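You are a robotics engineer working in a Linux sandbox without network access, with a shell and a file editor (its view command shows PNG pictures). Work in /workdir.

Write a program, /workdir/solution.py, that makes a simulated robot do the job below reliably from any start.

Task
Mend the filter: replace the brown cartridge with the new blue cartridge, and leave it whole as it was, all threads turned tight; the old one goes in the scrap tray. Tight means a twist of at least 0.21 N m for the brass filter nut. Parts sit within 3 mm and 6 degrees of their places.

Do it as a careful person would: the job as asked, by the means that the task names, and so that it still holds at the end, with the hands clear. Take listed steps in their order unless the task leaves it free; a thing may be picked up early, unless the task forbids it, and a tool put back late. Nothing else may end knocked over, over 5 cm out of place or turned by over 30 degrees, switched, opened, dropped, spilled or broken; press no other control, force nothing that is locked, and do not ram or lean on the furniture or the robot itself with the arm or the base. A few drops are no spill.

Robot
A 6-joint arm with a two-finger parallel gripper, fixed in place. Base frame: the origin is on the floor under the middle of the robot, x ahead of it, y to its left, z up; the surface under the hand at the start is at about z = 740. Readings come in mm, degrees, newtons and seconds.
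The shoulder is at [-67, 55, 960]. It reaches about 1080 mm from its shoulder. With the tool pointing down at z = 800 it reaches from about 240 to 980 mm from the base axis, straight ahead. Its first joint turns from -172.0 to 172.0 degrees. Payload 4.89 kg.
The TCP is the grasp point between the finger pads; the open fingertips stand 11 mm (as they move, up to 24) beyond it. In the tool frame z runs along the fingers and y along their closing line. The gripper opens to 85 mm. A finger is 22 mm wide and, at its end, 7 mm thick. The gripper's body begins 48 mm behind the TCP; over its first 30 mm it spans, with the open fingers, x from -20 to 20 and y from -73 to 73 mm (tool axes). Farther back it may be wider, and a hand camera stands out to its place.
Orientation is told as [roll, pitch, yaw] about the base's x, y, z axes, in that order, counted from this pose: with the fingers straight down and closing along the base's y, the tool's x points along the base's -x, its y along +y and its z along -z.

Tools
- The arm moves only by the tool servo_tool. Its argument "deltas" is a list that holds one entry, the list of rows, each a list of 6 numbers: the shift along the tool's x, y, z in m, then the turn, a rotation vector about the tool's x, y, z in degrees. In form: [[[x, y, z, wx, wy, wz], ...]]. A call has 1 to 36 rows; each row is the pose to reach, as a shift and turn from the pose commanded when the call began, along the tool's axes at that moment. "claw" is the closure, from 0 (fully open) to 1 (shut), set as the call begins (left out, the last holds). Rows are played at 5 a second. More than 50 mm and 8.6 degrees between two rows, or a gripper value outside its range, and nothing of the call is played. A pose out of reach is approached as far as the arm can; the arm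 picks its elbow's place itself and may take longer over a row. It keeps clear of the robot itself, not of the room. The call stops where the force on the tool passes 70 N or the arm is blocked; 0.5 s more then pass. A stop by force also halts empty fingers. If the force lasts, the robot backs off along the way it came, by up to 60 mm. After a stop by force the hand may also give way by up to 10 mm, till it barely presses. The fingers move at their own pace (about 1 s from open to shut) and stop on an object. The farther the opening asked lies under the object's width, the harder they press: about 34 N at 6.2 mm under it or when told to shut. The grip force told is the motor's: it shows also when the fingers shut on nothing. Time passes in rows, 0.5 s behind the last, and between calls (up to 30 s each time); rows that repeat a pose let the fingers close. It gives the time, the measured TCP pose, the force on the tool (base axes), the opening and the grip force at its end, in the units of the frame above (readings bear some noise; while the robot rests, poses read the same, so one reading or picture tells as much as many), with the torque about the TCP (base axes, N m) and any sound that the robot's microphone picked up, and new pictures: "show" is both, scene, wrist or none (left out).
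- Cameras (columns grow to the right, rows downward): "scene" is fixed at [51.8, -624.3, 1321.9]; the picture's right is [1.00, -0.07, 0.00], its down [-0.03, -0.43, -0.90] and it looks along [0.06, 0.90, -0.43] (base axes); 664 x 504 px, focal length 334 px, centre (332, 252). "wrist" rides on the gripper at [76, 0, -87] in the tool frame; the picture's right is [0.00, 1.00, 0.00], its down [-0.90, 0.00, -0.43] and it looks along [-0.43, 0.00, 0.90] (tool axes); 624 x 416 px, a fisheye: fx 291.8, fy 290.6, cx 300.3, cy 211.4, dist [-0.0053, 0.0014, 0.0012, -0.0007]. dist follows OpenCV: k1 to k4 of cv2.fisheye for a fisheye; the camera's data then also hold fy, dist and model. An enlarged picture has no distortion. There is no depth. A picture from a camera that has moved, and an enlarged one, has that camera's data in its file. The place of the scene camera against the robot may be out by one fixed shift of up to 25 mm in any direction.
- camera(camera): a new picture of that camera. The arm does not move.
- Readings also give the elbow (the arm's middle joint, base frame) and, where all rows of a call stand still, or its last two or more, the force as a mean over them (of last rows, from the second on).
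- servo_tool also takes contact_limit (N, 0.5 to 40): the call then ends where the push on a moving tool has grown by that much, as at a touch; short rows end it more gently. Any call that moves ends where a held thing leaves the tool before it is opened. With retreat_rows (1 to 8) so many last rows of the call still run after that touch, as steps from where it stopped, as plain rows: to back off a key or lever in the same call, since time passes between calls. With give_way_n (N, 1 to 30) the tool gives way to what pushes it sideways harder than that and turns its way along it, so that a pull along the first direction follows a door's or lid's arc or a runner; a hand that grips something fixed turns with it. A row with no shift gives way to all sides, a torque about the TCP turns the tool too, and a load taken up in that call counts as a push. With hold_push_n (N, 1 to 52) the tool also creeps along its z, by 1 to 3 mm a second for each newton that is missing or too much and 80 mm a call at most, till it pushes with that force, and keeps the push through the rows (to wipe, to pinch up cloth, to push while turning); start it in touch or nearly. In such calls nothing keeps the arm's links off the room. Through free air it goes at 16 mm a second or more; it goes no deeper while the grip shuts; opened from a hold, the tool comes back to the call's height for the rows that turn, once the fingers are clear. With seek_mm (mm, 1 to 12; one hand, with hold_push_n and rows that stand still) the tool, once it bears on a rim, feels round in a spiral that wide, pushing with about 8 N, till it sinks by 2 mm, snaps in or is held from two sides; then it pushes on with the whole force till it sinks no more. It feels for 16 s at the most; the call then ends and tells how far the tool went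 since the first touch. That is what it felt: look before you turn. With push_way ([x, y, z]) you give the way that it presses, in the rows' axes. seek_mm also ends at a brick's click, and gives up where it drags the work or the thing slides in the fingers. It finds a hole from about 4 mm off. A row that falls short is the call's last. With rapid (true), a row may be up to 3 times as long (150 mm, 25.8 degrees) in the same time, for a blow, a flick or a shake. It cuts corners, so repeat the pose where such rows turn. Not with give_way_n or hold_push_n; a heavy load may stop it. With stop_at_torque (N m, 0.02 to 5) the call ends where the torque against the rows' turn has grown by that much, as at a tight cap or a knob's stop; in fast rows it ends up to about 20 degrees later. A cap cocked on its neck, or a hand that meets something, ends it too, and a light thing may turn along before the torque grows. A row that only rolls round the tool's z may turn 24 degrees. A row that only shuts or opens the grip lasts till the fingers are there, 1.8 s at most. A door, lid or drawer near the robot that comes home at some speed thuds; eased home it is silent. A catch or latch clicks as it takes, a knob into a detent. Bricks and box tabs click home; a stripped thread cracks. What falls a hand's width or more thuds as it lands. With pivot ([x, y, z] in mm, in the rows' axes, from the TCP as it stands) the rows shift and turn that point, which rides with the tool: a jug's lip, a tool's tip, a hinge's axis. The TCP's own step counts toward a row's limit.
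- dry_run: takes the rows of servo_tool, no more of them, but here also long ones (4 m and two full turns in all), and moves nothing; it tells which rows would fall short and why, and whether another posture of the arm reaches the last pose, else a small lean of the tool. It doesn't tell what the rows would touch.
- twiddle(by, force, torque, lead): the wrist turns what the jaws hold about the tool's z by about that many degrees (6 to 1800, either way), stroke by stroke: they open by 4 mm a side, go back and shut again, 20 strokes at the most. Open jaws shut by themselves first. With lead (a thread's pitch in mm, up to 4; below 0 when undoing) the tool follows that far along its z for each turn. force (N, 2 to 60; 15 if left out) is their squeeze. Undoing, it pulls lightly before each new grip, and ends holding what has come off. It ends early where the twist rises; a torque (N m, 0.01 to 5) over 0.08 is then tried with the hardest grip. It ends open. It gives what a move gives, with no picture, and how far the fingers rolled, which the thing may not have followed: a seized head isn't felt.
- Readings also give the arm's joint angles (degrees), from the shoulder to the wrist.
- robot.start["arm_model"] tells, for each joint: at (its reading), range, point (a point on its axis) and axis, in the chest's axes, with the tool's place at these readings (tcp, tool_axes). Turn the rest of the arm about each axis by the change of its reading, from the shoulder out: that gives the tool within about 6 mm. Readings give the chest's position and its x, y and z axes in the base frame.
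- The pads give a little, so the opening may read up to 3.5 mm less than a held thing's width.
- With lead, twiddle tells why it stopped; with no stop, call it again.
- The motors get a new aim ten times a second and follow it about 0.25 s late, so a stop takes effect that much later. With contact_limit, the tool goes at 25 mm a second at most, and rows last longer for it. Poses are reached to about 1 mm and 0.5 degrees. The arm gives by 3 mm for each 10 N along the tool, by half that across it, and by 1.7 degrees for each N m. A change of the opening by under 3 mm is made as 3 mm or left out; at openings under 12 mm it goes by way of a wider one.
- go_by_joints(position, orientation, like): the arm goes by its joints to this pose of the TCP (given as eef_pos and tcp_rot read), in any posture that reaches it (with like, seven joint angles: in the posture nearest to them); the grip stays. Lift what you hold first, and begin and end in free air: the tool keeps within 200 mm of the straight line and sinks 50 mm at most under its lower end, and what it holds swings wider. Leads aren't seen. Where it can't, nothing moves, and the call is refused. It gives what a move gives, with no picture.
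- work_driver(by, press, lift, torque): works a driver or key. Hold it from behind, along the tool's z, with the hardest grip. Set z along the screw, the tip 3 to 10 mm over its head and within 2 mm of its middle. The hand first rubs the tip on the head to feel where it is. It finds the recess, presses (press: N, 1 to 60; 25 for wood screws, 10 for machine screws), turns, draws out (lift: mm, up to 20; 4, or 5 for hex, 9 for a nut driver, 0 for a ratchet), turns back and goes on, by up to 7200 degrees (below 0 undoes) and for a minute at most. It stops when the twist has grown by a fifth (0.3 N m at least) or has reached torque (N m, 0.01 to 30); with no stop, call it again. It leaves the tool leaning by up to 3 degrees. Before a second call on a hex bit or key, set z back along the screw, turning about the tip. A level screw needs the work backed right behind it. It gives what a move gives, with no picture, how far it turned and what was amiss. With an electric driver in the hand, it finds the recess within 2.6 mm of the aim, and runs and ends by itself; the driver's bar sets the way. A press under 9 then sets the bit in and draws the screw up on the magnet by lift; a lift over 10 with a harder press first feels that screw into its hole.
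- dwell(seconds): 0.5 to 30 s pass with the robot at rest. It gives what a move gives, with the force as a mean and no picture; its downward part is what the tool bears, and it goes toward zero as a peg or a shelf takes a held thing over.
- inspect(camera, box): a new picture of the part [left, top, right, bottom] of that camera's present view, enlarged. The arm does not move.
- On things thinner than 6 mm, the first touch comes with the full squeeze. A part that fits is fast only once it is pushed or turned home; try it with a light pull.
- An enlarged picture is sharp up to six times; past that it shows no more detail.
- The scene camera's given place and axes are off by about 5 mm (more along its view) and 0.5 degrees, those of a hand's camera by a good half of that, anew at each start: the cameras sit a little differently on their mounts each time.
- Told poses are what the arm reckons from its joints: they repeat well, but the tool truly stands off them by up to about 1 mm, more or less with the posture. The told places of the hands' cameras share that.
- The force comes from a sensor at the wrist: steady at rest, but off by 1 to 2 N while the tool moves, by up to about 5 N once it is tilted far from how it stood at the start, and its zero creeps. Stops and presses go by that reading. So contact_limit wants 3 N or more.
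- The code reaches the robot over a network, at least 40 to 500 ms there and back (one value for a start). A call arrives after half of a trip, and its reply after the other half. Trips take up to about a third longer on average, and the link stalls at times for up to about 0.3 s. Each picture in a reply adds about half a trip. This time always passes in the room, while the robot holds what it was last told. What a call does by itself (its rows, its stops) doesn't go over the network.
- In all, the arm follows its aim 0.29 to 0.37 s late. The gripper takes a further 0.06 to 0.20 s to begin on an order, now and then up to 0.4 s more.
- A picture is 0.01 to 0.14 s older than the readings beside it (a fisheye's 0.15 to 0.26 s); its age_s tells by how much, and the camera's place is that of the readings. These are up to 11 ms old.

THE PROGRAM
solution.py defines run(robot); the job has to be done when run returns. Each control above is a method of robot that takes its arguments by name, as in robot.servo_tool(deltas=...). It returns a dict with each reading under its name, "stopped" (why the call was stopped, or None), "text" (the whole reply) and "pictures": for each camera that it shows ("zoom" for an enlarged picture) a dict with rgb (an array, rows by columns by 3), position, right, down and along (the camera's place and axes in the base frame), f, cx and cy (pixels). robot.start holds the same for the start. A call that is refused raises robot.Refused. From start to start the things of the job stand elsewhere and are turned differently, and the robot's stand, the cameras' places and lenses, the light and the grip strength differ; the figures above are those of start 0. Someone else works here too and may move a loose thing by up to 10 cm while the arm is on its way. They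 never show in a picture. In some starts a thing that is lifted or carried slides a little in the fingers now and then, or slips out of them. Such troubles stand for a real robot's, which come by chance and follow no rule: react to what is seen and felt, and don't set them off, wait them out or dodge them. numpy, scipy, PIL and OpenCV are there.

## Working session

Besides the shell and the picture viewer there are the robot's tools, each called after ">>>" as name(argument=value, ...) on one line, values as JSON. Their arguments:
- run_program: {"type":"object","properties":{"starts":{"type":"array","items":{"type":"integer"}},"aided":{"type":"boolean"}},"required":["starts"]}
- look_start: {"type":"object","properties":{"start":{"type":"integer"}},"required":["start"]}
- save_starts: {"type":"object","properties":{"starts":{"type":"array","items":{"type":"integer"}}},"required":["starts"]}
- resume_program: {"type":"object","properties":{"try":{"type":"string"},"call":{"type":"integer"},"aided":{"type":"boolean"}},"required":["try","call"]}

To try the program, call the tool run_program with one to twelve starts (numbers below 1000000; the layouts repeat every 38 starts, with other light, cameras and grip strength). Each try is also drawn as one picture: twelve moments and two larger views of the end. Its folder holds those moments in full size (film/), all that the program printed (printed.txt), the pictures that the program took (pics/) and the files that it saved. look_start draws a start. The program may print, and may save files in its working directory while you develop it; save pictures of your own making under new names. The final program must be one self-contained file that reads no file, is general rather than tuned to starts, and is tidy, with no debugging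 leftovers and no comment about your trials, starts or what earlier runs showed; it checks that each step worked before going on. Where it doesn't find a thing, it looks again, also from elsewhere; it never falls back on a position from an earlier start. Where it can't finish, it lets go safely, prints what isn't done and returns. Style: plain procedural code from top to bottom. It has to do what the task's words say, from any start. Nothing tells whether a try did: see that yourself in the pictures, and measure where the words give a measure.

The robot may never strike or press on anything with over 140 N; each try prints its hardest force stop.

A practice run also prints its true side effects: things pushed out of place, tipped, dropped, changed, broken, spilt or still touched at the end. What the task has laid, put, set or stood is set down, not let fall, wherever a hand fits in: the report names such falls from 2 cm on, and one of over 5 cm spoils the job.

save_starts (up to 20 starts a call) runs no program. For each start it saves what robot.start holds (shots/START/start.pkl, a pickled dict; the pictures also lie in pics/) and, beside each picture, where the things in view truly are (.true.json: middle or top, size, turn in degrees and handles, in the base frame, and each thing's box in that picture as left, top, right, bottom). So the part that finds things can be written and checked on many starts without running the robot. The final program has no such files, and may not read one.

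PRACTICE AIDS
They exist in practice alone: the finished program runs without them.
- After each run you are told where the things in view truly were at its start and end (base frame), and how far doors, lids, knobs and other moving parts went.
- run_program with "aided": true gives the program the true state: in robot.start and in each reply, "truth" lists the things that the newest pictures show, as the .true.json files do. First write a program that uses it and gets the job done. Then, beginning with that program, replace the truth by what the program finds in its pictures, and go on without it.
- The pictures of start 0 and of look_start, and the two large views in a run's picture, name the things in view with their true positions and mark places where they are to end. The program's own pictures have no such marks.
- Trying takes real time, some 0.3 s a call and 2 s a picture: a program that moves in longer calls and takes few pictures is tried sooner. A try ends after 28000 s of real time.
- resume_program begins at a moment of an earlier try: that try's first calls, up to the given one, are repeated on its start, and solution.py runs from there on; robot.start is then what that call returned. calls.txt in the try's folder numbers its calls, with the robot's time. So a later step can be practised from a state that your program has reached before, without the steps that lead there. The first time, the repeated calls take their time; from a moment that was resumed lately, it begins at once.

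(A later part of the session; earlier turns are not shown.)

```bash
cd /workdir && sed -n 920,1360p dev/core.py
```

```text
    set_opening(job, part.width - 12)
    if not -3.5 < job.reading["finger_gap"] - part.width < 4.5:
        raise Mishap(f"the fingers missed the {name}")
    position, axes = pose(job)
    job.held = name
    job.grip_top = axes.T @ (top - position) * [1, 0, 1]
    job.grip_axis = axes.T @ axis


def grasp(job, name):
    """Find a part, lower the hand round it and take hold."""
    part = PARTS[name]
    locate(job, name)
    top, seated = job.places[name], on_rod(job, name)
    if apart(top, job.rod) < 2.5:
        top = at_height(job.rod, top[2])
    nominal = job.table + (part.seat if seated else part.height)
    if abs(top[2] - nominal) < 2.5:
        top = at_height(top, nominal)
    target = top + part.grasp * UP
    settle(job, target + 32 * UP, job.grasp_axes)
    move(job, target, job.grasp_axes, step=3, contact_limit=5)
    if pose(job)[0][2] > target[2] + 4:
        note_obstacle(job)
        raise Mishap(f"the fingers met something over the {name}")
    job.places[name] = top
    if not seated:
        seen = see_standing(job, part, top, 6)
        if seen is None or apart(seen, top) > 4:
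            raise Mishap(f"the {name} has been moved")
    close_on(job, name, top)


def release(job):
    name, job.held = job.held, None
    job.places[name] = held_top(job)
    set_opening(job, PARTS[name].opening)


def see_held(job):
    """Measure how the held part sits in the fingers."""
    part = PARTS[job.held]
    position, axes = pose(job)
    top, axis = held_top(job), axes @ job.grip_axis
    forward = np.cross(axis, axes[:, 1])
    for reach, slide, swing in ((4, 6, 3), (14, 38, 24)):
        view = close_up(job, top + 4 * UP, part.width / 2 + reach + 4, part.edges[-1][1] + slide + 10)
        shifts = shift_grid((forward, -reach, reach), (axis, -slide, reach))
        seen, seen_axis, found = fit_part(view, part.edges, top, axis, shifts, axes[:, 1], swing)
        if found > 0.78:
            job.grip_top, job.grip_axis = axes.T @ (seen - position), axes.T @ seen_axis
            return


def upright_lean(job):
    """The hand's lean at which the held part hangs upright."""
    return np.degrees(np.arctan2(-job.grip_axis[0], -job.grip_axis[2]))


def upright_pose(job, top, heading):
    """TCP position and axes that hold the part upright with its top at `top`."""
    axes = hand_axes(heading, upright_lean(job))
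    return top - axes @ job.grip_top, axes


def lift(job):
    """Raise the held part until it clears the rod, and check how it hangs."""
    threaded = apart(held_top(job), job.rod) < 12
    for _ in range(4):
        if threaded:
            if feel_to(job, safe_height(job), step=5, force=15):
                raise Mishap(f"the {job.held} sticks on the rod")
        else:
            move(job, at_height(pose(job)[0], safe_height(job)), step=12)
        see_held(job)
        if pose(job)[0][2] > safe_height(job) - 8:
            break


# ---------------------------------------------------------------- fallen parts

def fallen_grasp(part, middle, axis, heading, lean):
    """The pose for taking a fallen part, with the fingertips just clear of the table."""
    tips = 24 * np.cos(np.radians(lean)) + 11 * abs(np.sin(np.radians(lean))) + 1.5
    to_surface = 0.5 / max(abs(axis[2]) / part.height, np.hypot(axis[0], axis[1]) / part.width)
    up = max(to_surface - 25, tips - rest_height(part, axis))
    if lean == TIPPING_LEAN:
        out = max(rest_height(part, turn(90 * ahead(heading + 90)) @ axis) - 18, 13)
    else:
        out = -min(up, 18) * np.tan(np.radians(lean))
    return middle + up * UP + out * ahead(heading), hand_axes(heading, lean)


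def may_tip(job, middle, axis, heading):
    """Whether the hand can take a fallen part at this heading so as to tip it toward upright."""
    roomy = np.any((apart(job.bare_spots, middle) < 6) & (job.bare_room > 65))
    return (roomy and abs(wrapped(heading - arm_heading(job, middle))) < 70
            and (axis @ ahead(heading) > 0.99 or axis[2] < -0.99))


def take_fallen(job, name, middle, axis):
    """Take a fallen part: so that it can be tipped, if there is room for that, or else from above."""
    part = PARTS[name]
    outward = arm_heading(job, middle)
    flat = abs(axis[2]) > 0.99
    swings = wrapped(heading_of(middle - job.rod if flat else axis) - outward + np.array([0, 180]))
    if flat and not beside_rod(job, middle):
        swings = np.arange(-90, 91, 15)
    options = []
    for swing in swings[abs(swings) < 165]:
        for lean in [0, 15, -15, 30, -30] + [TIPPING_LEAN] * int(may_tip(job, middle, axis, outward + swing)):
            position, axes = fallen_grasp(part, middle, axis, outward + swing, lean)
            cost = crowding(job, name, position, axes) + abs(swing) / 40
            askew = np.degrees(np.arctan2(axis @ ahead(outward + swing), axis[2])) + lean
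            cost += 0 if lean == TIPPING_LEAN else 12 + abs((askew + 45) % 90 - 45) / 5
            options.append((cost, [(position + 70 * UP, axes), (position, axes)]))
    (above, axes), (target, _) = easiest(job, options, f"the fallen {name} is out of reach")
    travel(job, above, axes, claw=1 - part.opening / FULL_OPENING)
    for opening in (part.opening, part.width + 10, part.width + 4):
        if move(job, above, axes, step=5, contact_limit=6):
            raise Mishap(f"the hand met something over the {name}")
        set_opening(job, opening)
        settle(job, target + 45 * UP, axes)
        move(job, target, axes, step=2.5, contact_limit=5)
        if pose(job)[0][2] < target[2] + 8:
            break
        note_obstacle(job)
    close_on(job, name, middle + part.height / 2 * axis, axis)


def put_fallen(job):
    """Put the held fallen part on a free spot: standing if the hand can lean that far, or else
    lying so that it can be tipped up next."""
    name, part = job.held, PARTS[job.held]
    lean = (upright_lean(job) + 45) % 90 - 45
    grip_middle = job.grip_top - part.height / 2 * job.grip_axis
    options = []
    for (rank, spot), swing in product(enumerate(free_spots(job)), range(-160, 161, 20)):
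        heading = arm_heading(job, spot) + swing
        axes = hand_axes(heading, lean)
        axis = axes @ job.grip_axis
        middle = spot + rest_height(part, axis) * UP
        poses = [(middle - axes @ grip_middle, axes)]
        cost = 3 * rank + abs(swing) / 40
        if axis[2] < 0.9:
            next_heading = heading if axis[2] < -0.9 else heading_of(axis)
            next_swing = abs(wrapped(next_heading - arm_heading(job, spot)))
            if next_swing > 65:
                continue
            cost += next_swing / 20
            if abs(wrapped(next_heading - heading)) > 90:
                poses.append((poses[0][0] + 100 * UP, hand_axes(arm_heading(job, spot), 0)))
            poses.append(fallen_grasp(part, middle, axis, next_heading, TIPPING_LEAN))
        options.append((cost + sum(crowding(job, name, *stop) for stop in poses), poses))
    clear = np.hypot(part.width, part.height) / 2 + 25
    if move(job, pose(job)[0] + clear * UP, step=5, contact_limit=15):
        release(job)
        raise Mishap(f"the fallen {name} is caught")
    target, axes = easiest(job, options, f"there is no room to stand the {name} up")[0]
    if apart(pose(job)[0], target) > 60 or unwinding(job, target, axes):
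        travel(job, target, axes)
    move(job, target + clear * UP, axes, step=15)
    if not move(job, target + 12 * UP, axes, step=5, contact_limit=6):
        feel_to(job, target[2] - 12, step=1.5, force=4)
    release(job)
    job.places[name] = at_height(target + axes @ grip_middle, job.table + part.height)
    move(job, pose(job)[0] + (part.height + 20) * UP, step=8)


# ---------------------------------------------------------------- the nut

def regrip_nut(job, wrist, z):
    """Open, turn the wrist to an angle, and take the nut again centred on the rod."""
    release(job)
    top = job.places[NUT] = at_height(job.rod, z)
    roll(job, wrist - wrist_angle(job))
    target, level = top + PARTS[NUT].grasp * UP, hand_axes(hand_heading(pose(job)[1]), 0)
    miss = row_to(job, target, level)
    if 1000 * np.linalg.norm(miss[:3]) > 0.8 or np.linalg.norm(miss[3:]) > 0.6:
        move(job, target, level)
    close_on(job, NUT, top)


def unscrew(job):
    """Turn the held nut back stroke by stroke until a light pull lifts it."""
    rise = PITCH * STROKE / 360
    for _ in range(16):
        regrip_nut(job, STROKE / 2, held_top(job)[2])
        roll(job, -STROKE, advance=-rise)
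        before = pose(job)[0][2]
        roll(job, 0, advance=-4)
        if pose(job)[0][2] > before + 2:
            roll(job, -wrist_angle(job), advance=-2)
            return
        roll(job, 0, advance=4)
    raise Stuck("the nut does not come off")


def twist(job):
    """Torque against tightening, N m."""
    return job.reading["wrist_torque"][2]


def creep_tight(job):
    """Turn on in small steps while the torque stays up; gives the most that two readings held."""
    most = last = 0.0
    slack = 0
    while most < TORQUE_AIM and slack < 5 and wrist_angle(job) < STROKE / 2 + 6:
        roll(job, 3.5, step=1.75)
        most, last = max(most, min(last, twist(job))), twist(job)
        slack = slack + 1 if last < 0.07 else 0
        if most > TIGHT + 0.03 and last < most - 0.1:
            break
    return most


def run_down(job, seat):
    """Turn the held nut on, stroke by stroke, until it bears; gives the torque reached."""
    for _ in range(16):
        regrip_nut(job, -STROKE / 2, max(held_top(job)[2], seat))
        while wrist_angle(job) < STROKE / 2 - 10:
            by = STROKE / 2 - wrist_angle(job)
            room = max(held_top(job)[2] - seat + 0.5, 0)
            if not roll(job, by, min(PITCH * by / 360, room), step=20 if room > 2.5 else 10, stop_at_torque=0.14):
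                break
            torque = creep_tight(job)
            if torque > 0.17:
                return torque
    raise Mishap("the nut does not come down")


def tighten(job):
    """Screw the nut, which rests on the rod, down onto the bowl and turn it tight."""
    seat = job.table + PARTS[NUT].seat
    grasp(job, NUT)
    torque = run_down(job, seat)
    if held_top(job)[2] > seat + 1.5:
        unscrew(job)
        raise Mishap("the nut binds before it is down")
    for _ in range(4):
        if torque >= TORQUE_AIM:
            break
        # The fingers slide off the corners of the knurled rim; a little further on they hold.
        regrip_nut(job, (wrist_angle(job) + 10) % 90, seat)
        torque = max(torque, creep_tight(job))
    release(job)
    if torque < TIGHT + 0.03:
        raise Mishap("the nut does not come tight")
    return torque


# ---------------------------------------------------------------- putting a part

def stand_down(job, spot, heading):
    """Stand the held part on a surface, let go, and check that it stands."""
    name, part = job.held, PARTS[job.held]
    top = spot + part.height * UP
    travel(job, *upright_pose(job, top, heading))
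    see_held(job)
    position, axes = upright_pose(job, top, heading)
    move(job, at_height(position, max(position[2] + 110, job.table + 140)), axes, step=20)
    if not move(job, position + 14 * UP, axes, step=5, contact_limit=6):
        feel_to(job, position[2] - 10, step=1.5, force=4)
    if abs(held_top(job)[2] - top[2]) > 3:
        see_held(job)
    if abs(held_top(job)[2] - top[2]) > 3:
        raise Mishap(f"the {name} did not come down on a bare surface")
    release(job)
    move(job, pose(job)[0] + HOVER * UP, step=10)
    seen = see_standing(job, part, job.places[name], 6, -3, 3)
    if seen is None:
        raise Mishap(f"the {name} does not stand where it was put")
    job.places[name] = seen


def park(job):
    """Stand the held part on a free spot of the table."""
    spot = free_spots(job)[0]
    for _ in range(3):
        travel(job, *upright_pose(job, spot, job.heading))
        note_moved_parts(job, look(job), job.held)
        others = [place for name, place in job.places.items() if name != job.held]
        if min(apart(spot, place) for place in others) > 140:
            break
        spot = free_spots(job)[0]
    stand_down(job, spot, job.heading)


def discard(job):
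    """Stand the held part in the middle of the scrap tray."""
    floor = find_tray(job)
    stand_down(job, floor, arm_heading(job, floor))
    foot = job.places[OLD] - PARTS[OLD].height * UP
    if likeness(look(job), [("red", (30, 38, 46), (0,), 0, 100)], foot[None])[0] < 0.5:
        raise Mishap("the brown cartridge stands beside the tray")


def thread_on(job):
    """Lower the held part over the rod onto its seat, let go, and check that it sits."""
    name, part = job.held, PARTS[job.held]
    seat = resting_place(job, name, job.rod)
    entry = job.table + ROD_HEIGHT + part.bore
    clear = job.table + ROD_HEIGHT + part.height + 8
    travel(job, *upright_pose(job, seat, job.heading))
    for _ in range(4):
        see_held(job)
        settle(job, *upright_pose(job, at_height(seat, max(clear, held_top(job)[2] - 8)), job.heading))
        end = upright_pose(job, seat, job.heading)[0][2] - 5
        feel_to(job, end, force=8)
        if abs(held_top(job)[2] - entry) < 5:
            down = [float(v) for v in pose(job)[1].T @ -UP]
            play(job, [np.zeros(6)] * 3, hold_push_n=6, seek_mm=5, push_way=down)
            if seat[2] + 2 < held_top(job)[2] < entry - 4:
                feel_to(job, end, force=8)
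        if abs(held_top(job)[2] - seat[2]) > 1.5:
            see_held(job)
        if held_top(job)[2] < seat[2] + 2:
            break
        lift(job)
    else:
        raise Mishap(f"the {name} does not go down over the rod")
    release(job)
    job.places[name] = seat
    move(job, seat + (part.grasp + HOVER) * UP, step=10)
    seen = see_standing(job, part, seat, 3, -6, 10)
    if seen is None or seen[2] > seat[2] + 2.5:
        raise Mishap(f"the {name} does not sit on its seat")


def screw_on(job):
    thread_on(job)
    torque = tighten(job)
    seat = job.rod + PARTS[NUT].seat * UP
    move(job, seat + (PARTS[NUT].grasp + HOVER) * UP, step=10)
    roll(job, -wrist_angle(job))
    seen = see_standing(job, PARTS[NUT], seat, 3, -4, 10)
    if seen is None or seen[2] > seat[2] + 2:
        raise Mishap("the nut is not down on the bowl")
    print(f"The nut is down and took {torque:.2f} N m.")


# ---------------------------------------------------------------- the job

def bring(job, name, put):
    """Take a part from where it is and put it by `put`, trying again after a mishap."""
    failed_in_hand = 0
    for _ in range(10):
        try:
            if job.held and failed_in_hand > 1:
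                failed_in_hand = 0
                lift(job)
                set_aside(job)
            if not job.held:
                grasp(job, name)
                if name == NUT and on_rod(job, NUT):
                    unscrew(job)
            lift(job)
            if put is not park and job.grip_top[2] > PARTS[name].grasp + 12:
                park(job)
                raise Mishap(f"the {name} slid down to the fingertips")
            put(job)
            return
        except Mishap as mishap:
            print(f"Trying again: {mishap}.")
            failed_in_hand += bool(job.held)
            if not job.held:
                back_off(job, name)
    if name != OLD or job.held or apart(job.places[OLD], job.tray) > 60:
        raise Stuck(f"the {name} could not be brought to its place")


def set_aside(job):
    """Lower the held part onto a free spot till it touches, and let go."""
    travel(job, *upright_pose(job, free_spots(job)[0], job.heading))
    feel_to(job, job.table + 15, force=4)
    name = job.held
    release(job)
    back_off(job, name)


def back_off(job, name):
    """Open the empty hand and raise it."""
    set_opening(job, PARTS[name].opening)
    here = pose(job)[0]
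    move(job, at_height(here, max(here[2], safe_height(job))), step=10)


def let_go(job):
    """Set down what is held, if anything, and take the hand away."""
    try:
        if job.held and not (apart(held_top(job), job.rod) < 12 and pose(job)[0][2] < safe_height(job) - 20):
            set_aside(job)
        if job.held:
            feel_to(job, job.table + 15, force=5)
            release(job)
        here = pose(job)[0]
        move(job, at_height(here, max(here[2], safe_height(job)) + 40), step=10)
    except (Mishap, job.robot.Refused) as trouble:
        print(f"While letting go: {trouble}.")


def new_job(robot):
    model = robot.start["arm_model"]
    first_joint = np.array(model["point"][0])
    job = SimpleNamespace(
        robot=robot, reading=robot.start, first_joint=first_joint,
        arm_offset=abs((np.array(model["tcp"]) - first_joint) @ model["axis"][1]),
        lens=robot.start["pictures"]["wrist"], mount=np.zeros(6),
        table=TABLE_Z, rod=None, tray=None, obstacles=np.zeros((0, 4)), heading=0.0, places={},
        grasp_axes=None, held=None, grip_top=None, grip_axis=None)
    position, axes = pose(job)
    eye, camera_axes = camera_pose(job.lens, job.mount)
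    job.lens_place, job.lens_axes = axes.T @ (eye - position), camera_axes @ axes
    return job


def run(robot):
    job = new_job(robot)
    steps = [(NUT, park, "take off the nut"),
             (BOWL, park, "take off the bowl"),
             (DISC, park, "take off the strainer disc"),
             (OLD, discard, "put the brown cartridge in the scrap tray"),
             (NEW, thread_on, "fit the blue cartridge"),
             (DISC, thread_on, "refit the strainer disc"),
             (BOWL, thread_on, "refit the bowl"),
             (NUT, screw_on, "screw the nut tight")]
    try:
        survey(job)
        measure_filter(job)
        while steps:
            name, put, words = steps[0]
            bring(job, name, put)
            print(f"Done: {words}.")
            steps.pop(0)
        print("The filter is mended.")
    except (Mishap, Stuck, robot.Refused) as trouble:
        print(f"Stopped: {trouble}. Not done: {'; '.join(words for _, _, words in steps)}.")
    let_go(job)
```

```bash
cd /workdir && ls runs/023_start94; grep -v '^#' runs/023_start94/log.txt | cut -c1-200 | head -120; cat dev/inject5.py; cat dev/build.sh
```

```text
calls.txt
film
film.png
log.txt
pics
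printed.txt
solution.py
   SPOT brass/(7, 11) [555. 545. 740.] 0.24
   SPOT brass/(7, 11) [555. 530. 740.] 0.03
   SPOT brass/(7, 11) [560. 555. 740.] 0.33
   SPOT blue/(20,) [605. 410. 740.] 0.87
   SPOT red/(25, 40, 52) [840. 270. 740.] 0.75
   FIT fit_part<measure_filter<measure_filter<run top [558.05 554.82 897.1 ] d [-1.95 -0.18  1.5 ] swing 0.00 found 0.99 cpu 0.1 true brass fil [555.0, 555.0, 888.0] tilt 0 yaw -45.0
   FIT fit_part<measure_filter<measure_filter<run top [557.17 555.03 894.44] d [-0.78  0.29 -1.29] swing 0.00 found 0.98 cpu 0.0 true brass fil [555.0, 555.0, 888.0] tilt 0 yaw -45.0
   FIT fit_part<measure_filter<measure_filter<run top [556.51 555.1  895.28] d [ 1.97  0.96 -0.56] swing 0.00 found 0.99 cpu 0.0 true brass fil [555.0, 555.0, 888.0] tilt 0 yaw -45.0
   FIT fit_part<measure_filter<measure_filter<run top [555.28 555.58 896.33] d [-0.13  0.32  0.36] swing 0.00 found 0.96 cpu 0.0 true brass fil [555.0, 555.0, 888.0] tilt 0 yaw -45.0
   FIT fit_part<measure_filter<measure_filter<run top [555.07 555.45 897.08] d [-0.37  0.13  0.39] swing 0.00 found 0.96 cpu 0.0 true brass fil [555.0, 555.0, 888.0] tilt 0 yaw -45.0
   CAL mount [-0.13 -0.54 -0.34  0.48  0.53 -0.24] rod [555.32 555.33 739.6 ] heading 37.65864668262913 board pts 9201
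   GUESS nut [555.32 555.33 739.6 ] True
   FIT fit_part<see_standing<hover_over<check_guess top [555.37 555.44 895.58] d [ 0.05  0.12 -7.02] swing 0.00 found 0.95 cpu 0.0 true brass fil [555.0, 555.0, 888.0] tilt 0 yaw -45.0
   GUESSED (array([555.37, 555.44, 888.28]), array([0., 0., 1.])) true [555.0, 555.0, 888.0] 0 -45.0
   FIT fit_part<see_held<lift<lift top [555.61 555.55 932.95] d [0.74 0.81 0.05] swing 0.39 found 1.00 cpu 0.0 true brass fil [555.0, 555.0, 927.0] tilt 0 yaw -128.0
   SPOT blue/(20,) [600.  414.  739.6] 1.00
   FIT fit_part<see_held<stand_down<park top [384.85 554.45 932.49] d [ 0.15 -0.15  0.24] swing 0.21 found 1.00 cpu 0.0 true brass fil [384.0, 554.0, 926.0] tilt 0 yaw -128.0
   FIT fit_part<see_standing<stand_down<park top [384.74 554.86 753.45] d [-0.03 -0.32 -0.64] swing 0.00 found 1.00 cpu 0.0 true brass fil [384.0, 554.0, 747.0] tilt 0 yaw -128.0
Done: take off the nut.
   GUESS bowl [555.32 555.33 739.6 ] True
   FIT fit_part<see_standing<hover_over<check_guess top [555.35 555.32 880.58] d [ 0.02 -0.   -0.02] swing 0.00 found 0.81 cpu 0.0 true clear fil [555.0, 555.0, 828.0] tilt 0 yaw -45.0
   GUESSED (array([555.35, 555.32, 828.08]), array([0., 0., 1.])) true [555.0, 555.0, 828.0] 0 -45.0
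Trying again: the bowl slipped out of the fingers.
   GUESS bowl [555.32 555.33 739.6 ] True
   FIT fit_part<see_standing<hover_over<check_guess top [555.86 555.   880.9 ] d [ 0.53 -0.33  0.3 ] swing 0.00 found 0.93 cpu 0.0 true clear fil [556.0, 555.0, 828.0] tilt 0 yaw -28.0
   GUESSED (array([555.86, 555.  , 828.4 ]), array([0., 0., 1.])) true [556.0, 555.0, 828.0] 0 -28.0
   FIT fit_part<see_held<lift<lift top [ 555.66  555.55 1022.35] d [ 0.29  0.54 -0.15] swing 0.01 found 0.99 cpu 0.0 true clear fil [556.0, 555.0, 970.0] tilt 0 yaw -28.0
   SPOT blue/(20,) [598.  415.  739.6] 0.75
   SPOT brass/(8, 12) [382.74 549.86 739.6 ] 0.93
   FIT fit_part<see_held<stand_down<park top [ 484.38  284.69 1023.47] d [ 0.14 -0.24  0.22] swing 0.08 found 0.98 cpu 0.0 true clear fil [484.0, 285.0, 972.0] tilt 0 yaw -29.0
   FIT fit_part<see_standing<stand_down<park top [484.64 283.7  844.38] d [-0.59 -0.35 -0.19] swing 0.00 found 0.98 cpu 0.0 true clear fil [484.0, 284.0, 792.0] tilt 0 yaw -28.0
Done: take off the bowl.
   GUESS strainer disc [555.32 555.33 739.6 ] True
   FIT fit_part<see_standing<hover_over<check_guess top [555.18 555.34 874.26] d [-0.14  0.01 -0.34] swing 0.00 found 0.91 cpu 0.0 true strainer  [555.0, 555.0, 867.0] tilt 0 yaw -45.0
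   GUESSED (array([555.18, 555.34, 866.26]), array([0., 0., 1.])) true [555.0, 555.0, 867.0] 0 -45.0
   FIT fit_part<see_held<lift<lift top [555.01 556.19 932.89] d [-0.1   0.06 -0.41] swing 0.18 found 0.96 cpu 0.0 true strainer  [555.0, 556.0, 926.0] tilt 0 yaw -45.0
   SPOT blue/(20,) [596.  413.  739.6] 0.94
   SPOT brass/(8, 12) [386.74 547.86 739.6 ] 0.79
   SPOT grey/(10, 17, 24) [593.64 344.7  739.6 ] 0.19
   FIT fit_part<see_held<stand_down<park top [655.25 255.67 934.06] d [ 0.14  0.06 -0.03] swing 0.05 found 0.94 cpu 0.0 true strainer  [655.0, 255.0, 927.0] tilt 0 yaw -45.0
   FIT fit_part<see_standing<stand_down<park top [654.44 255.03 755.05] d [-0.44 -0.08 -0.11] swing 0.00 found 1.00 cpu 0.0 true strainer  [654.0, 255.0, 748.0] tilt 0 yaw -45.0
Done: take off the strainer disc.
   GUESS brown cartridge [555.32 555.33 739.6 ] True
   FIT fit_part<see_standing<hover_over<check_guess top [555.44 555.51 858.44] d [ 0.11  0.18 -0.16] swing 0.00 found 0.93 cpu 0.0 true brown car [555.0, 555.0, 822.0] tilt 0 yaw -45.0
   GUESSED (array([555.44, 555.51, 820.94]), array([0., 0., 1.])) true [555.0, 555.0, 822.0] 0 -45.0
   FIT fit_part<see_held<lift<lift top [555.95 555.27 992.39] d [ 0.19 -0.26 -0.32] swing 0.10 found 0.99 cpu 0.0 true brown car [555.0, 555.0, 956.0] tilt 0 yaw -45.0
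   FIT fit_part<see_held<stand_down<discard top [804.24 307.96 993.08] d [-0.21  0.13 -0.21] swing 0.04 found 0.99 cpu 0.0 true brown car [804.0, 308.0, 956.0] tilt 0 yaw -70.0
   FIT fit_part<see_standing<stand_down<discard top [803.88 308.76 818.09] d [ 0.03  0.2  -0.29] swing 0.00 found 1.00 cpu 0.0 true brown car [804.0, 309.0, 781.0] tilt 0 yaw -70.0
Done: put the brown cartridge in the scrap tray.
   SPOT brass/(8, 12) [387.74 548.86 739.6 ] 0.66
   SPOT grey/(10, 17, 24) [572.64 392.7  739.6 ] 0.18
   SPOT brass/(11, 15, 19.5) [652.44 256.03 739.6 ] 0.96
   LYING [([598.0, 411.0, 761.0], 0.06), ([586.0, 391.0, 761.0], 0.0), ([586.0, 391.0, 761.0], 0.0)]
   GUESS blue cartridge [601.  412.  739.6] True
   FIT fit_part<see_standing<hover_over<check_guess top [600.61 412.55 814.15] d [-0.39  0.55 -0.45] swing 0.00 found 1.00 cpu 0.1 true blue cart [600.0, 412.0, 777.0] tilt 0 yaw 75.0
   UNDER 0.005
   GUESSED (array([600.61, 412.55, 776.65]), array([0., 0., 1.])) true [600.0, 412.0, 777.0] 0 75.0
   FIT fit_part<see_standing<grasp<bring top [600.39 412.59 814.2 ] d [-0.22  0.04 -0.4 ] swing 0.00 found 0.99 cpu 0.0 true blue cart [600.0, 412.0, 777.0] tilt 0 yaw 75.0
Trying again: the blue cartridge slipped out of the fingers.
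   SPOT brass/(8, 12) [387.74 548.86 739.6 ] 0.64
   SPOT grey/(10, 17, 24) [524.64 392.7  739.6 ] 0.05
   SPOT brass/(11, 15, 19.5) [653.44 257.03 739.6 ] 0.96
   LYING [([539.0, 451.0, 761.0], 0.29), ([547.0, 419.0, 761.0], 0.0), ([547.0, 419.0, 761.0], 0.0)]
   GUESS blue cartridge [524.77 462.53 739.6 ] True
   FIT fit_part<see_standing<hover_over<check_guess top [536.86 455.69 822.39] d [12.09 -6.83  7.79] swing 0.00 found 0.49 cpu 0.1 true blue cart [540.0, 452.0, 761.0] tilt 90 yaw 56.0
   GUESSED None true [540.0, 452.0, 761.0] 90 56.0
   SPOT brass/(8, 12) [384.74 551.86 739.6 ] 0.66
   SPOT grey/(10, 17, 24) [491.64 287.7  739.6 ] 0.38
   SPOT brass/(11, 15, 19.5) [651.44 255.03 739.6 ] 0.94
   LYING [([537.0, 449.0, 761.0], 0.51), ([697.0, 713.0, 761.0], 0.04), ([541.0, 421.0, 761.0], 0.0)]
   GUESS blue cartridge [522.77 466.53 739.6 ] True
   FIT fit_part<see_standing<hover_over<check_guess top [530.41 460.36 817.99] d [ 7.64 -6.17  3.39] swing 0.00 found 0.54 cpu 0.1 true blue cart [540.0, 452.0, 761.0] tilt 90 yaw 56.0
   GUESSED None true [540.0, 452.0, 761.0] 90 56.0
   GUESS blue cartridge [536.77 448.53 760.6 ] False
   FALLEN mid [540.16 451.74 760.47] axis [-0.83  0.56  0.01] found 1.00
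   GUESSED (array([540.06, 451.68, 760.91]), array([ 0.83, -0.56,  0.  ])) true [540.0, 452.0, 761.0] 90 56.0
The blue cartridge has fallen over.
   SPOT brass/(8, 12) [381.74 554.86 739.6 ] 0.95
   SPOT grey/(10, 17, 24) [374.64 173.7  739.6 ] 0.00
   SPOT brass/(11, 15, 19.5) [541.44 145.03 739.6 ] 0.00
   LYING [([266.0, 659.0, 761.0], 0.99), ([262.0, 623.0, 761.0], 0.0), ([262.0, 623.0, 761.0], 0.0)]
   GUESS blue cartridge [266.  659.  760.6] False
   FALLEN mid [267.27 660.69 761.06] axis [ 0.56 -0.83  0.  ] found 0.99
   GUESSED (array([267.31, 660.76, 760.77]), array([-0.56,  0.83,  0.  ])) true [267.0, 661.0, 761.0] 90 -146.0
The blue cartridge has fallen over.
Trying again: the blue cartridge slipped out of the fingers.
   SPOT brass/(8, 12) [382.74 555.86 739.6 ] 0.95
   SPOT grey/(10, 17, 24) [374.64 173.7  739.6 ] 0.00
   SPOT brass/(11, 15, 19.5) [541.44 145.03 739.6 ] 0.00
   LYING [([275.0, 575.0, 761.0], 0.98), ([267.0, 547.0, 761.0], 0.0), ([267.0, 547.0, 761.0], 0.0)]
   GUESS blue cartridge [275.4  574.63 760.6 ] False
   FALLEN mid [277.58 577.84 761.5 ] axis [ 0.37 -0.93  0.01] found 0.97
   GUESSED (array([277.66, 577.97, 760.95]), array([-0.37,  0.93,  0.  ])) true [278.0, 578.0, 761.0] 90 -158.0
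The blue cartridge has fallen over.
   SPOT brass/(8, 12) [380.74 553.86 739.6 ] 0.95
   SPOT grey/(10, 17, 24) [374.64 173.7  739.6 ] 0.00
   SPOT brass/(11, 15, 19.5) [541.44 145.03 739.6 ] 0.00
   LYING [([252.0, 663.0, 761.0], 0.88), ([244.0, 627.0, 761.0], 0.0), ([244.0, 627.0, 761.0], 0.0)]
   GUESS blue cartridge [252.  663.  760.6] False
   FALLEN mid [248.76 663.93 761.19] axis [-0.54  0.84 -0.02] found 0.98
   GUESSED (array([248.75, 663.9 , 761.29]), array([-0.54,  0.84,  0.  ])) true [249.0, 664.0, 761.0] 90 -148.0
The blue cartridge has fallen over.
   SPOT brass/(8, 12) [381.74 554.86 739.6 ] 0.95
   SPOT grey/(10, 17, 24) [374.64 173.7  739.6 ] 0.00
   SPOT brass/(11, 15, 19.5) [541.44 145.03 739.6 ] 0.00
   LYING [([240.0, 671.0, 761.0], 0.03), ([240.0, 639.0, 761.0], 0.0), ([240.0, 639.0, 761.0], 0.0)]
   GUESS blue cartridge [249.  667.  739.6] True
   FIT fit_part<see_standing<hover_over<check_guess top [249.54 666.03 814.22] d [ 0.54 -0.97 -0.38] swing 0.00 found 1.00 cpu 0.1 true blue cart [250.0, 665.0, 777.0] tilt 0 yaw -156.0
   UNDER 0.010
   GUESSED (array([249.54, 666.03, 776.72]), array([0., 0., 1.])) true [250.0, 665.0, 777.0] 0 -156.0
   FIT fit_part<see_standing<grasp<bring top [249.68 666.07 814.06] d [ 0.14  0.04 -0.54] swing 0.00 found 0.99 cpu 0.0 true blue cart [250.0, 665.0, 777.0] tilt 0 yaw -156.0
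   FIT fit_part<see_held<lift<lift top [248.38 665.52 991.76] d [ 0.07 -0.03 -0.35] swing 0.12 found 0.96 cpu 0.0 true blue cart [248.0, 665.0, 955.0] tilt 0 yaw -156.0
Trying again: the blue cartridge slipped out of the fingers.
   SPOT brass/(8, 12) [382.74 555.86 739.6 ] 0.94
   SPOT grey/(10, 17, 24) [425.64 392.7  739.6 ] 0.00
   SPOT brass/(11, 15, 19.5) [541.44 145.03 739.6 ] 0.00
   LYING [([251.0, 618.0, 761.0], 0.68), ([239.0, 586.0, 761.0], 0.0), ([239.0, 586.0, 761.0], 0.0)]
   GUESS blue cartridge [251.23 618.18 760.6 ] False
   FALLEN mid [252.89 617.43 760.7 ] axis [-0.88 -0.48  0.01] found 0.97
   GUESSED (array([252.84, 617.35, 761.07]), array([0.88, 0.48, 0.  ])) true [253.0, 618.0, 761.0] 90 -62.0

# test harness: let a tall part go beside the rod
_lift5 = lift
_NEAR = []
def lift(job):
    _lift5(job)
    name = job.held
    rng = np.random.default_rng(int(abs(job.robot.start["eef_pos"][0] * 10 + job.rod[1] * 100)))
    which, again = [(BOWL, False), (BOWL, True), (NEW, True), (OLD, False)][rng.integers(4)]
    threaded = apart(held_top(job), job.rod) < 12
    if name == which and again != threaded and not _NEAR:
        _NEAR.append(1)
        spot = job.rod + rng.uniform(38, 62) * ahead(job.heading + 180 + rng.uniform(-80, 80))
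        travel(job, *upright_pose(job, spot, job.heading))
        top = held_top(job); release(job)
        job.places[name] = resting_place(job, name, top)
        raise Mishap(f"INJECTED drop of {name} beside the rod")
#!/bin/bash
cd /workdir; if [ "$1" = clean ]; then cp dev/core.py solution.py; else cat dev/core.py dev/hooks.py > solution.py; fi; python3 -m pyflakes dev/core.py 2>/dev/null; python3 -c "import runpy; runpy.run_path('solution.py')"; date
```

```bash
cd /workdir && grep -v '^#' runs/023_start94/log.txt | cut -c1-200 | sed -n '121,220p' | grep -v 'SPOT'; grep -n "slipped" runs/023_start94/log.txt
```

```text
The blue cartridge has fallen over.
Trying again: the blue cartridge slipped out of the fingers.
   LYING [([252.0, 617.0, 761.0], 1.0), ([240.0, 589.0, 761.0], 0.0), ([240.0, 589.0, 761.0], 0.0)]
   GUESS blue cartridge [251.65 617.2  760.6 ] False
   FALLEN mid [252.29 617.82 759.82] axis [-0.89 -0.46  0.01] found 0.97
   GUESSED (array([252.13, 617.54, 761.09]), array([0.89, 0.46, 0.  ])) true [253.0, 618.0, 760.0] 90 -63.0
The blue cartridge has fallen over.
Trying again: the blue cartridge slipped out of the fingers.
   LYING [([188.0, 582.0, 761.0], 0.02), ([196.0, 546.0, 761.0], 0.0), ([196.0, 546.0, 761.0], 0.0)]
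   LYING [([178.0, 560.0, 761.0], 0.35), ([162.0, 528.0, 761.0], 0.0), ([162.0, 528.0, 761.0], 0.0)]
   GUESS blue cartridge [198.19 568.23 739.6 ] True
   FIT fit_part<see_standing<hover_over<check_guess top [209.95 565.81 815.47] d [11.76 -2.42  0.87] swing 0.00 found 0.33 cpu 0.1 true blue cart [178.0, 557.0, 761.0] tilt 90 yaw -63.0
   GUESSED None true [178.0, 557.0, 761.0] 90 -63.0
   LYING [([182.0, 556.0, 761.0], 0.13), ([170.0, 524.0, 761.0], 0.0), ([170.0, 524.0, 761.0], 0.0)]
   LYING [([178.0, 560.0, 761.0], 0.93), ([162.0, 532.0, 761.0], 0.0), ([162.0, 532.0, 761.0], 0.0)]
   GUESS blue cartridge [198.19 568.23 739.6 ] True
   FIT fit_part<see_standing<hover_over<check_guess top [198.17 566.12 813.57] d [-0.02 -2.12 -1.03] swing 0.00 found 0.28 cpu 0.1 true blue cart [178.0, 557.0, 761.0] tilt 90 yaw -63.0
   GUESSED None true [178.0, 557.0, 761.0] 90 -63.0
   LYING [([683.0, 715.0, 761.0], 0.08), ([675.0, 687.0, 761.0], 0.0), ([675.0, 687.0, 761.0], 0.0)]
   LYING [([-341.0, 826.0, 761.0], 0.05), ([-273.0, 870.0, 761.0], 0.03), ([-385.0, 886.0, 761.0], 0.02)]
   GUESS blue cartridge [196.7  569.92 739.6 ] True
   FIT fit_part<see_standing<hover_over<check_guess top [208.25 566.97 814.08] d [11.56 -2.96 -0.52] swing 0.00 found 0.34 cpu 0.1 true blue cart [178.0, 557.0, 761.0] tilt 90 yaw -63.0
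   GUESSED None true [178.0, 557.0, 761.0] 90 -63.0
   GUESS blue cartridge [-331.3   860.92  739.6 ] True
   FIT fit_part<see_standing<hover_over<check_guess top [-333.42  851.75  813.67] d [-2.12 -9.18 -0.93] swing 0.00 found 0.17 cpu 0.1 true cone hold [-332.0, 1259.0, 763.0] tilt 0 yaw -45.0
   GUESSED None true [178.0, 557.0, 761.0] 90 -63.0
   GUESS blue cartridge [-394.3   872.92  739.6 ] True
   FIT fit_part<see_standing<hover_over<check_guess top [-400.7   861.86  813.29] d [ -6.4  -11.06  -1.31] swing 0.00 found 0.08 cpu 0.1 true cone hold [-332.0, 1259.0, 763.0] tilt 0 yaw -45.0
   GUESSED None true [178.0, 557.0, 761.0] 90 -63.0
   LYING [([698.0, 731.0, 761.0], 0.06), ([202.0, 567.0, 761.0], 0.0), ([210.0, 543.0, 761.0], 0.0)]
   LYING [([178.0, 556.0, 761.0], 0.86), ([746.0, 728.0, 761.0], 0.06), ([-206.0, 944.0, 761.0], 0.0)]
   LYING [([178.0, 556.0, 761.0], 0.12), ([158.0, 528.0, 761.0], 0.0), ([158.0, 528.0, 761.0], 0.0)]
   LYING [([178.0, 556.0, 761.0], 0.12), ([158.0, 528.0, 761.0], 0.0), ([158.0, 528.0, 761.0], 0.0)]
Stopped: the blue cartridge was not found within reach. Not done: fit the blue cartridge; refit the strainer disc; refit the bowl; screw the nut tight.
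114:Trying again: the bowl slipped out of the fingers.
228:Trying again: the blue cartridge slipped out of the fingers.
305:Trying again: the blue cartridge slipped out of the fingers.
392:Trying again: the blue cartridge slipped out of the fingers.
418:Trying again: the blue cartridge slipped out of the fingers.
445:Trying again: the blue cartridge slipped out of the fingers.
```

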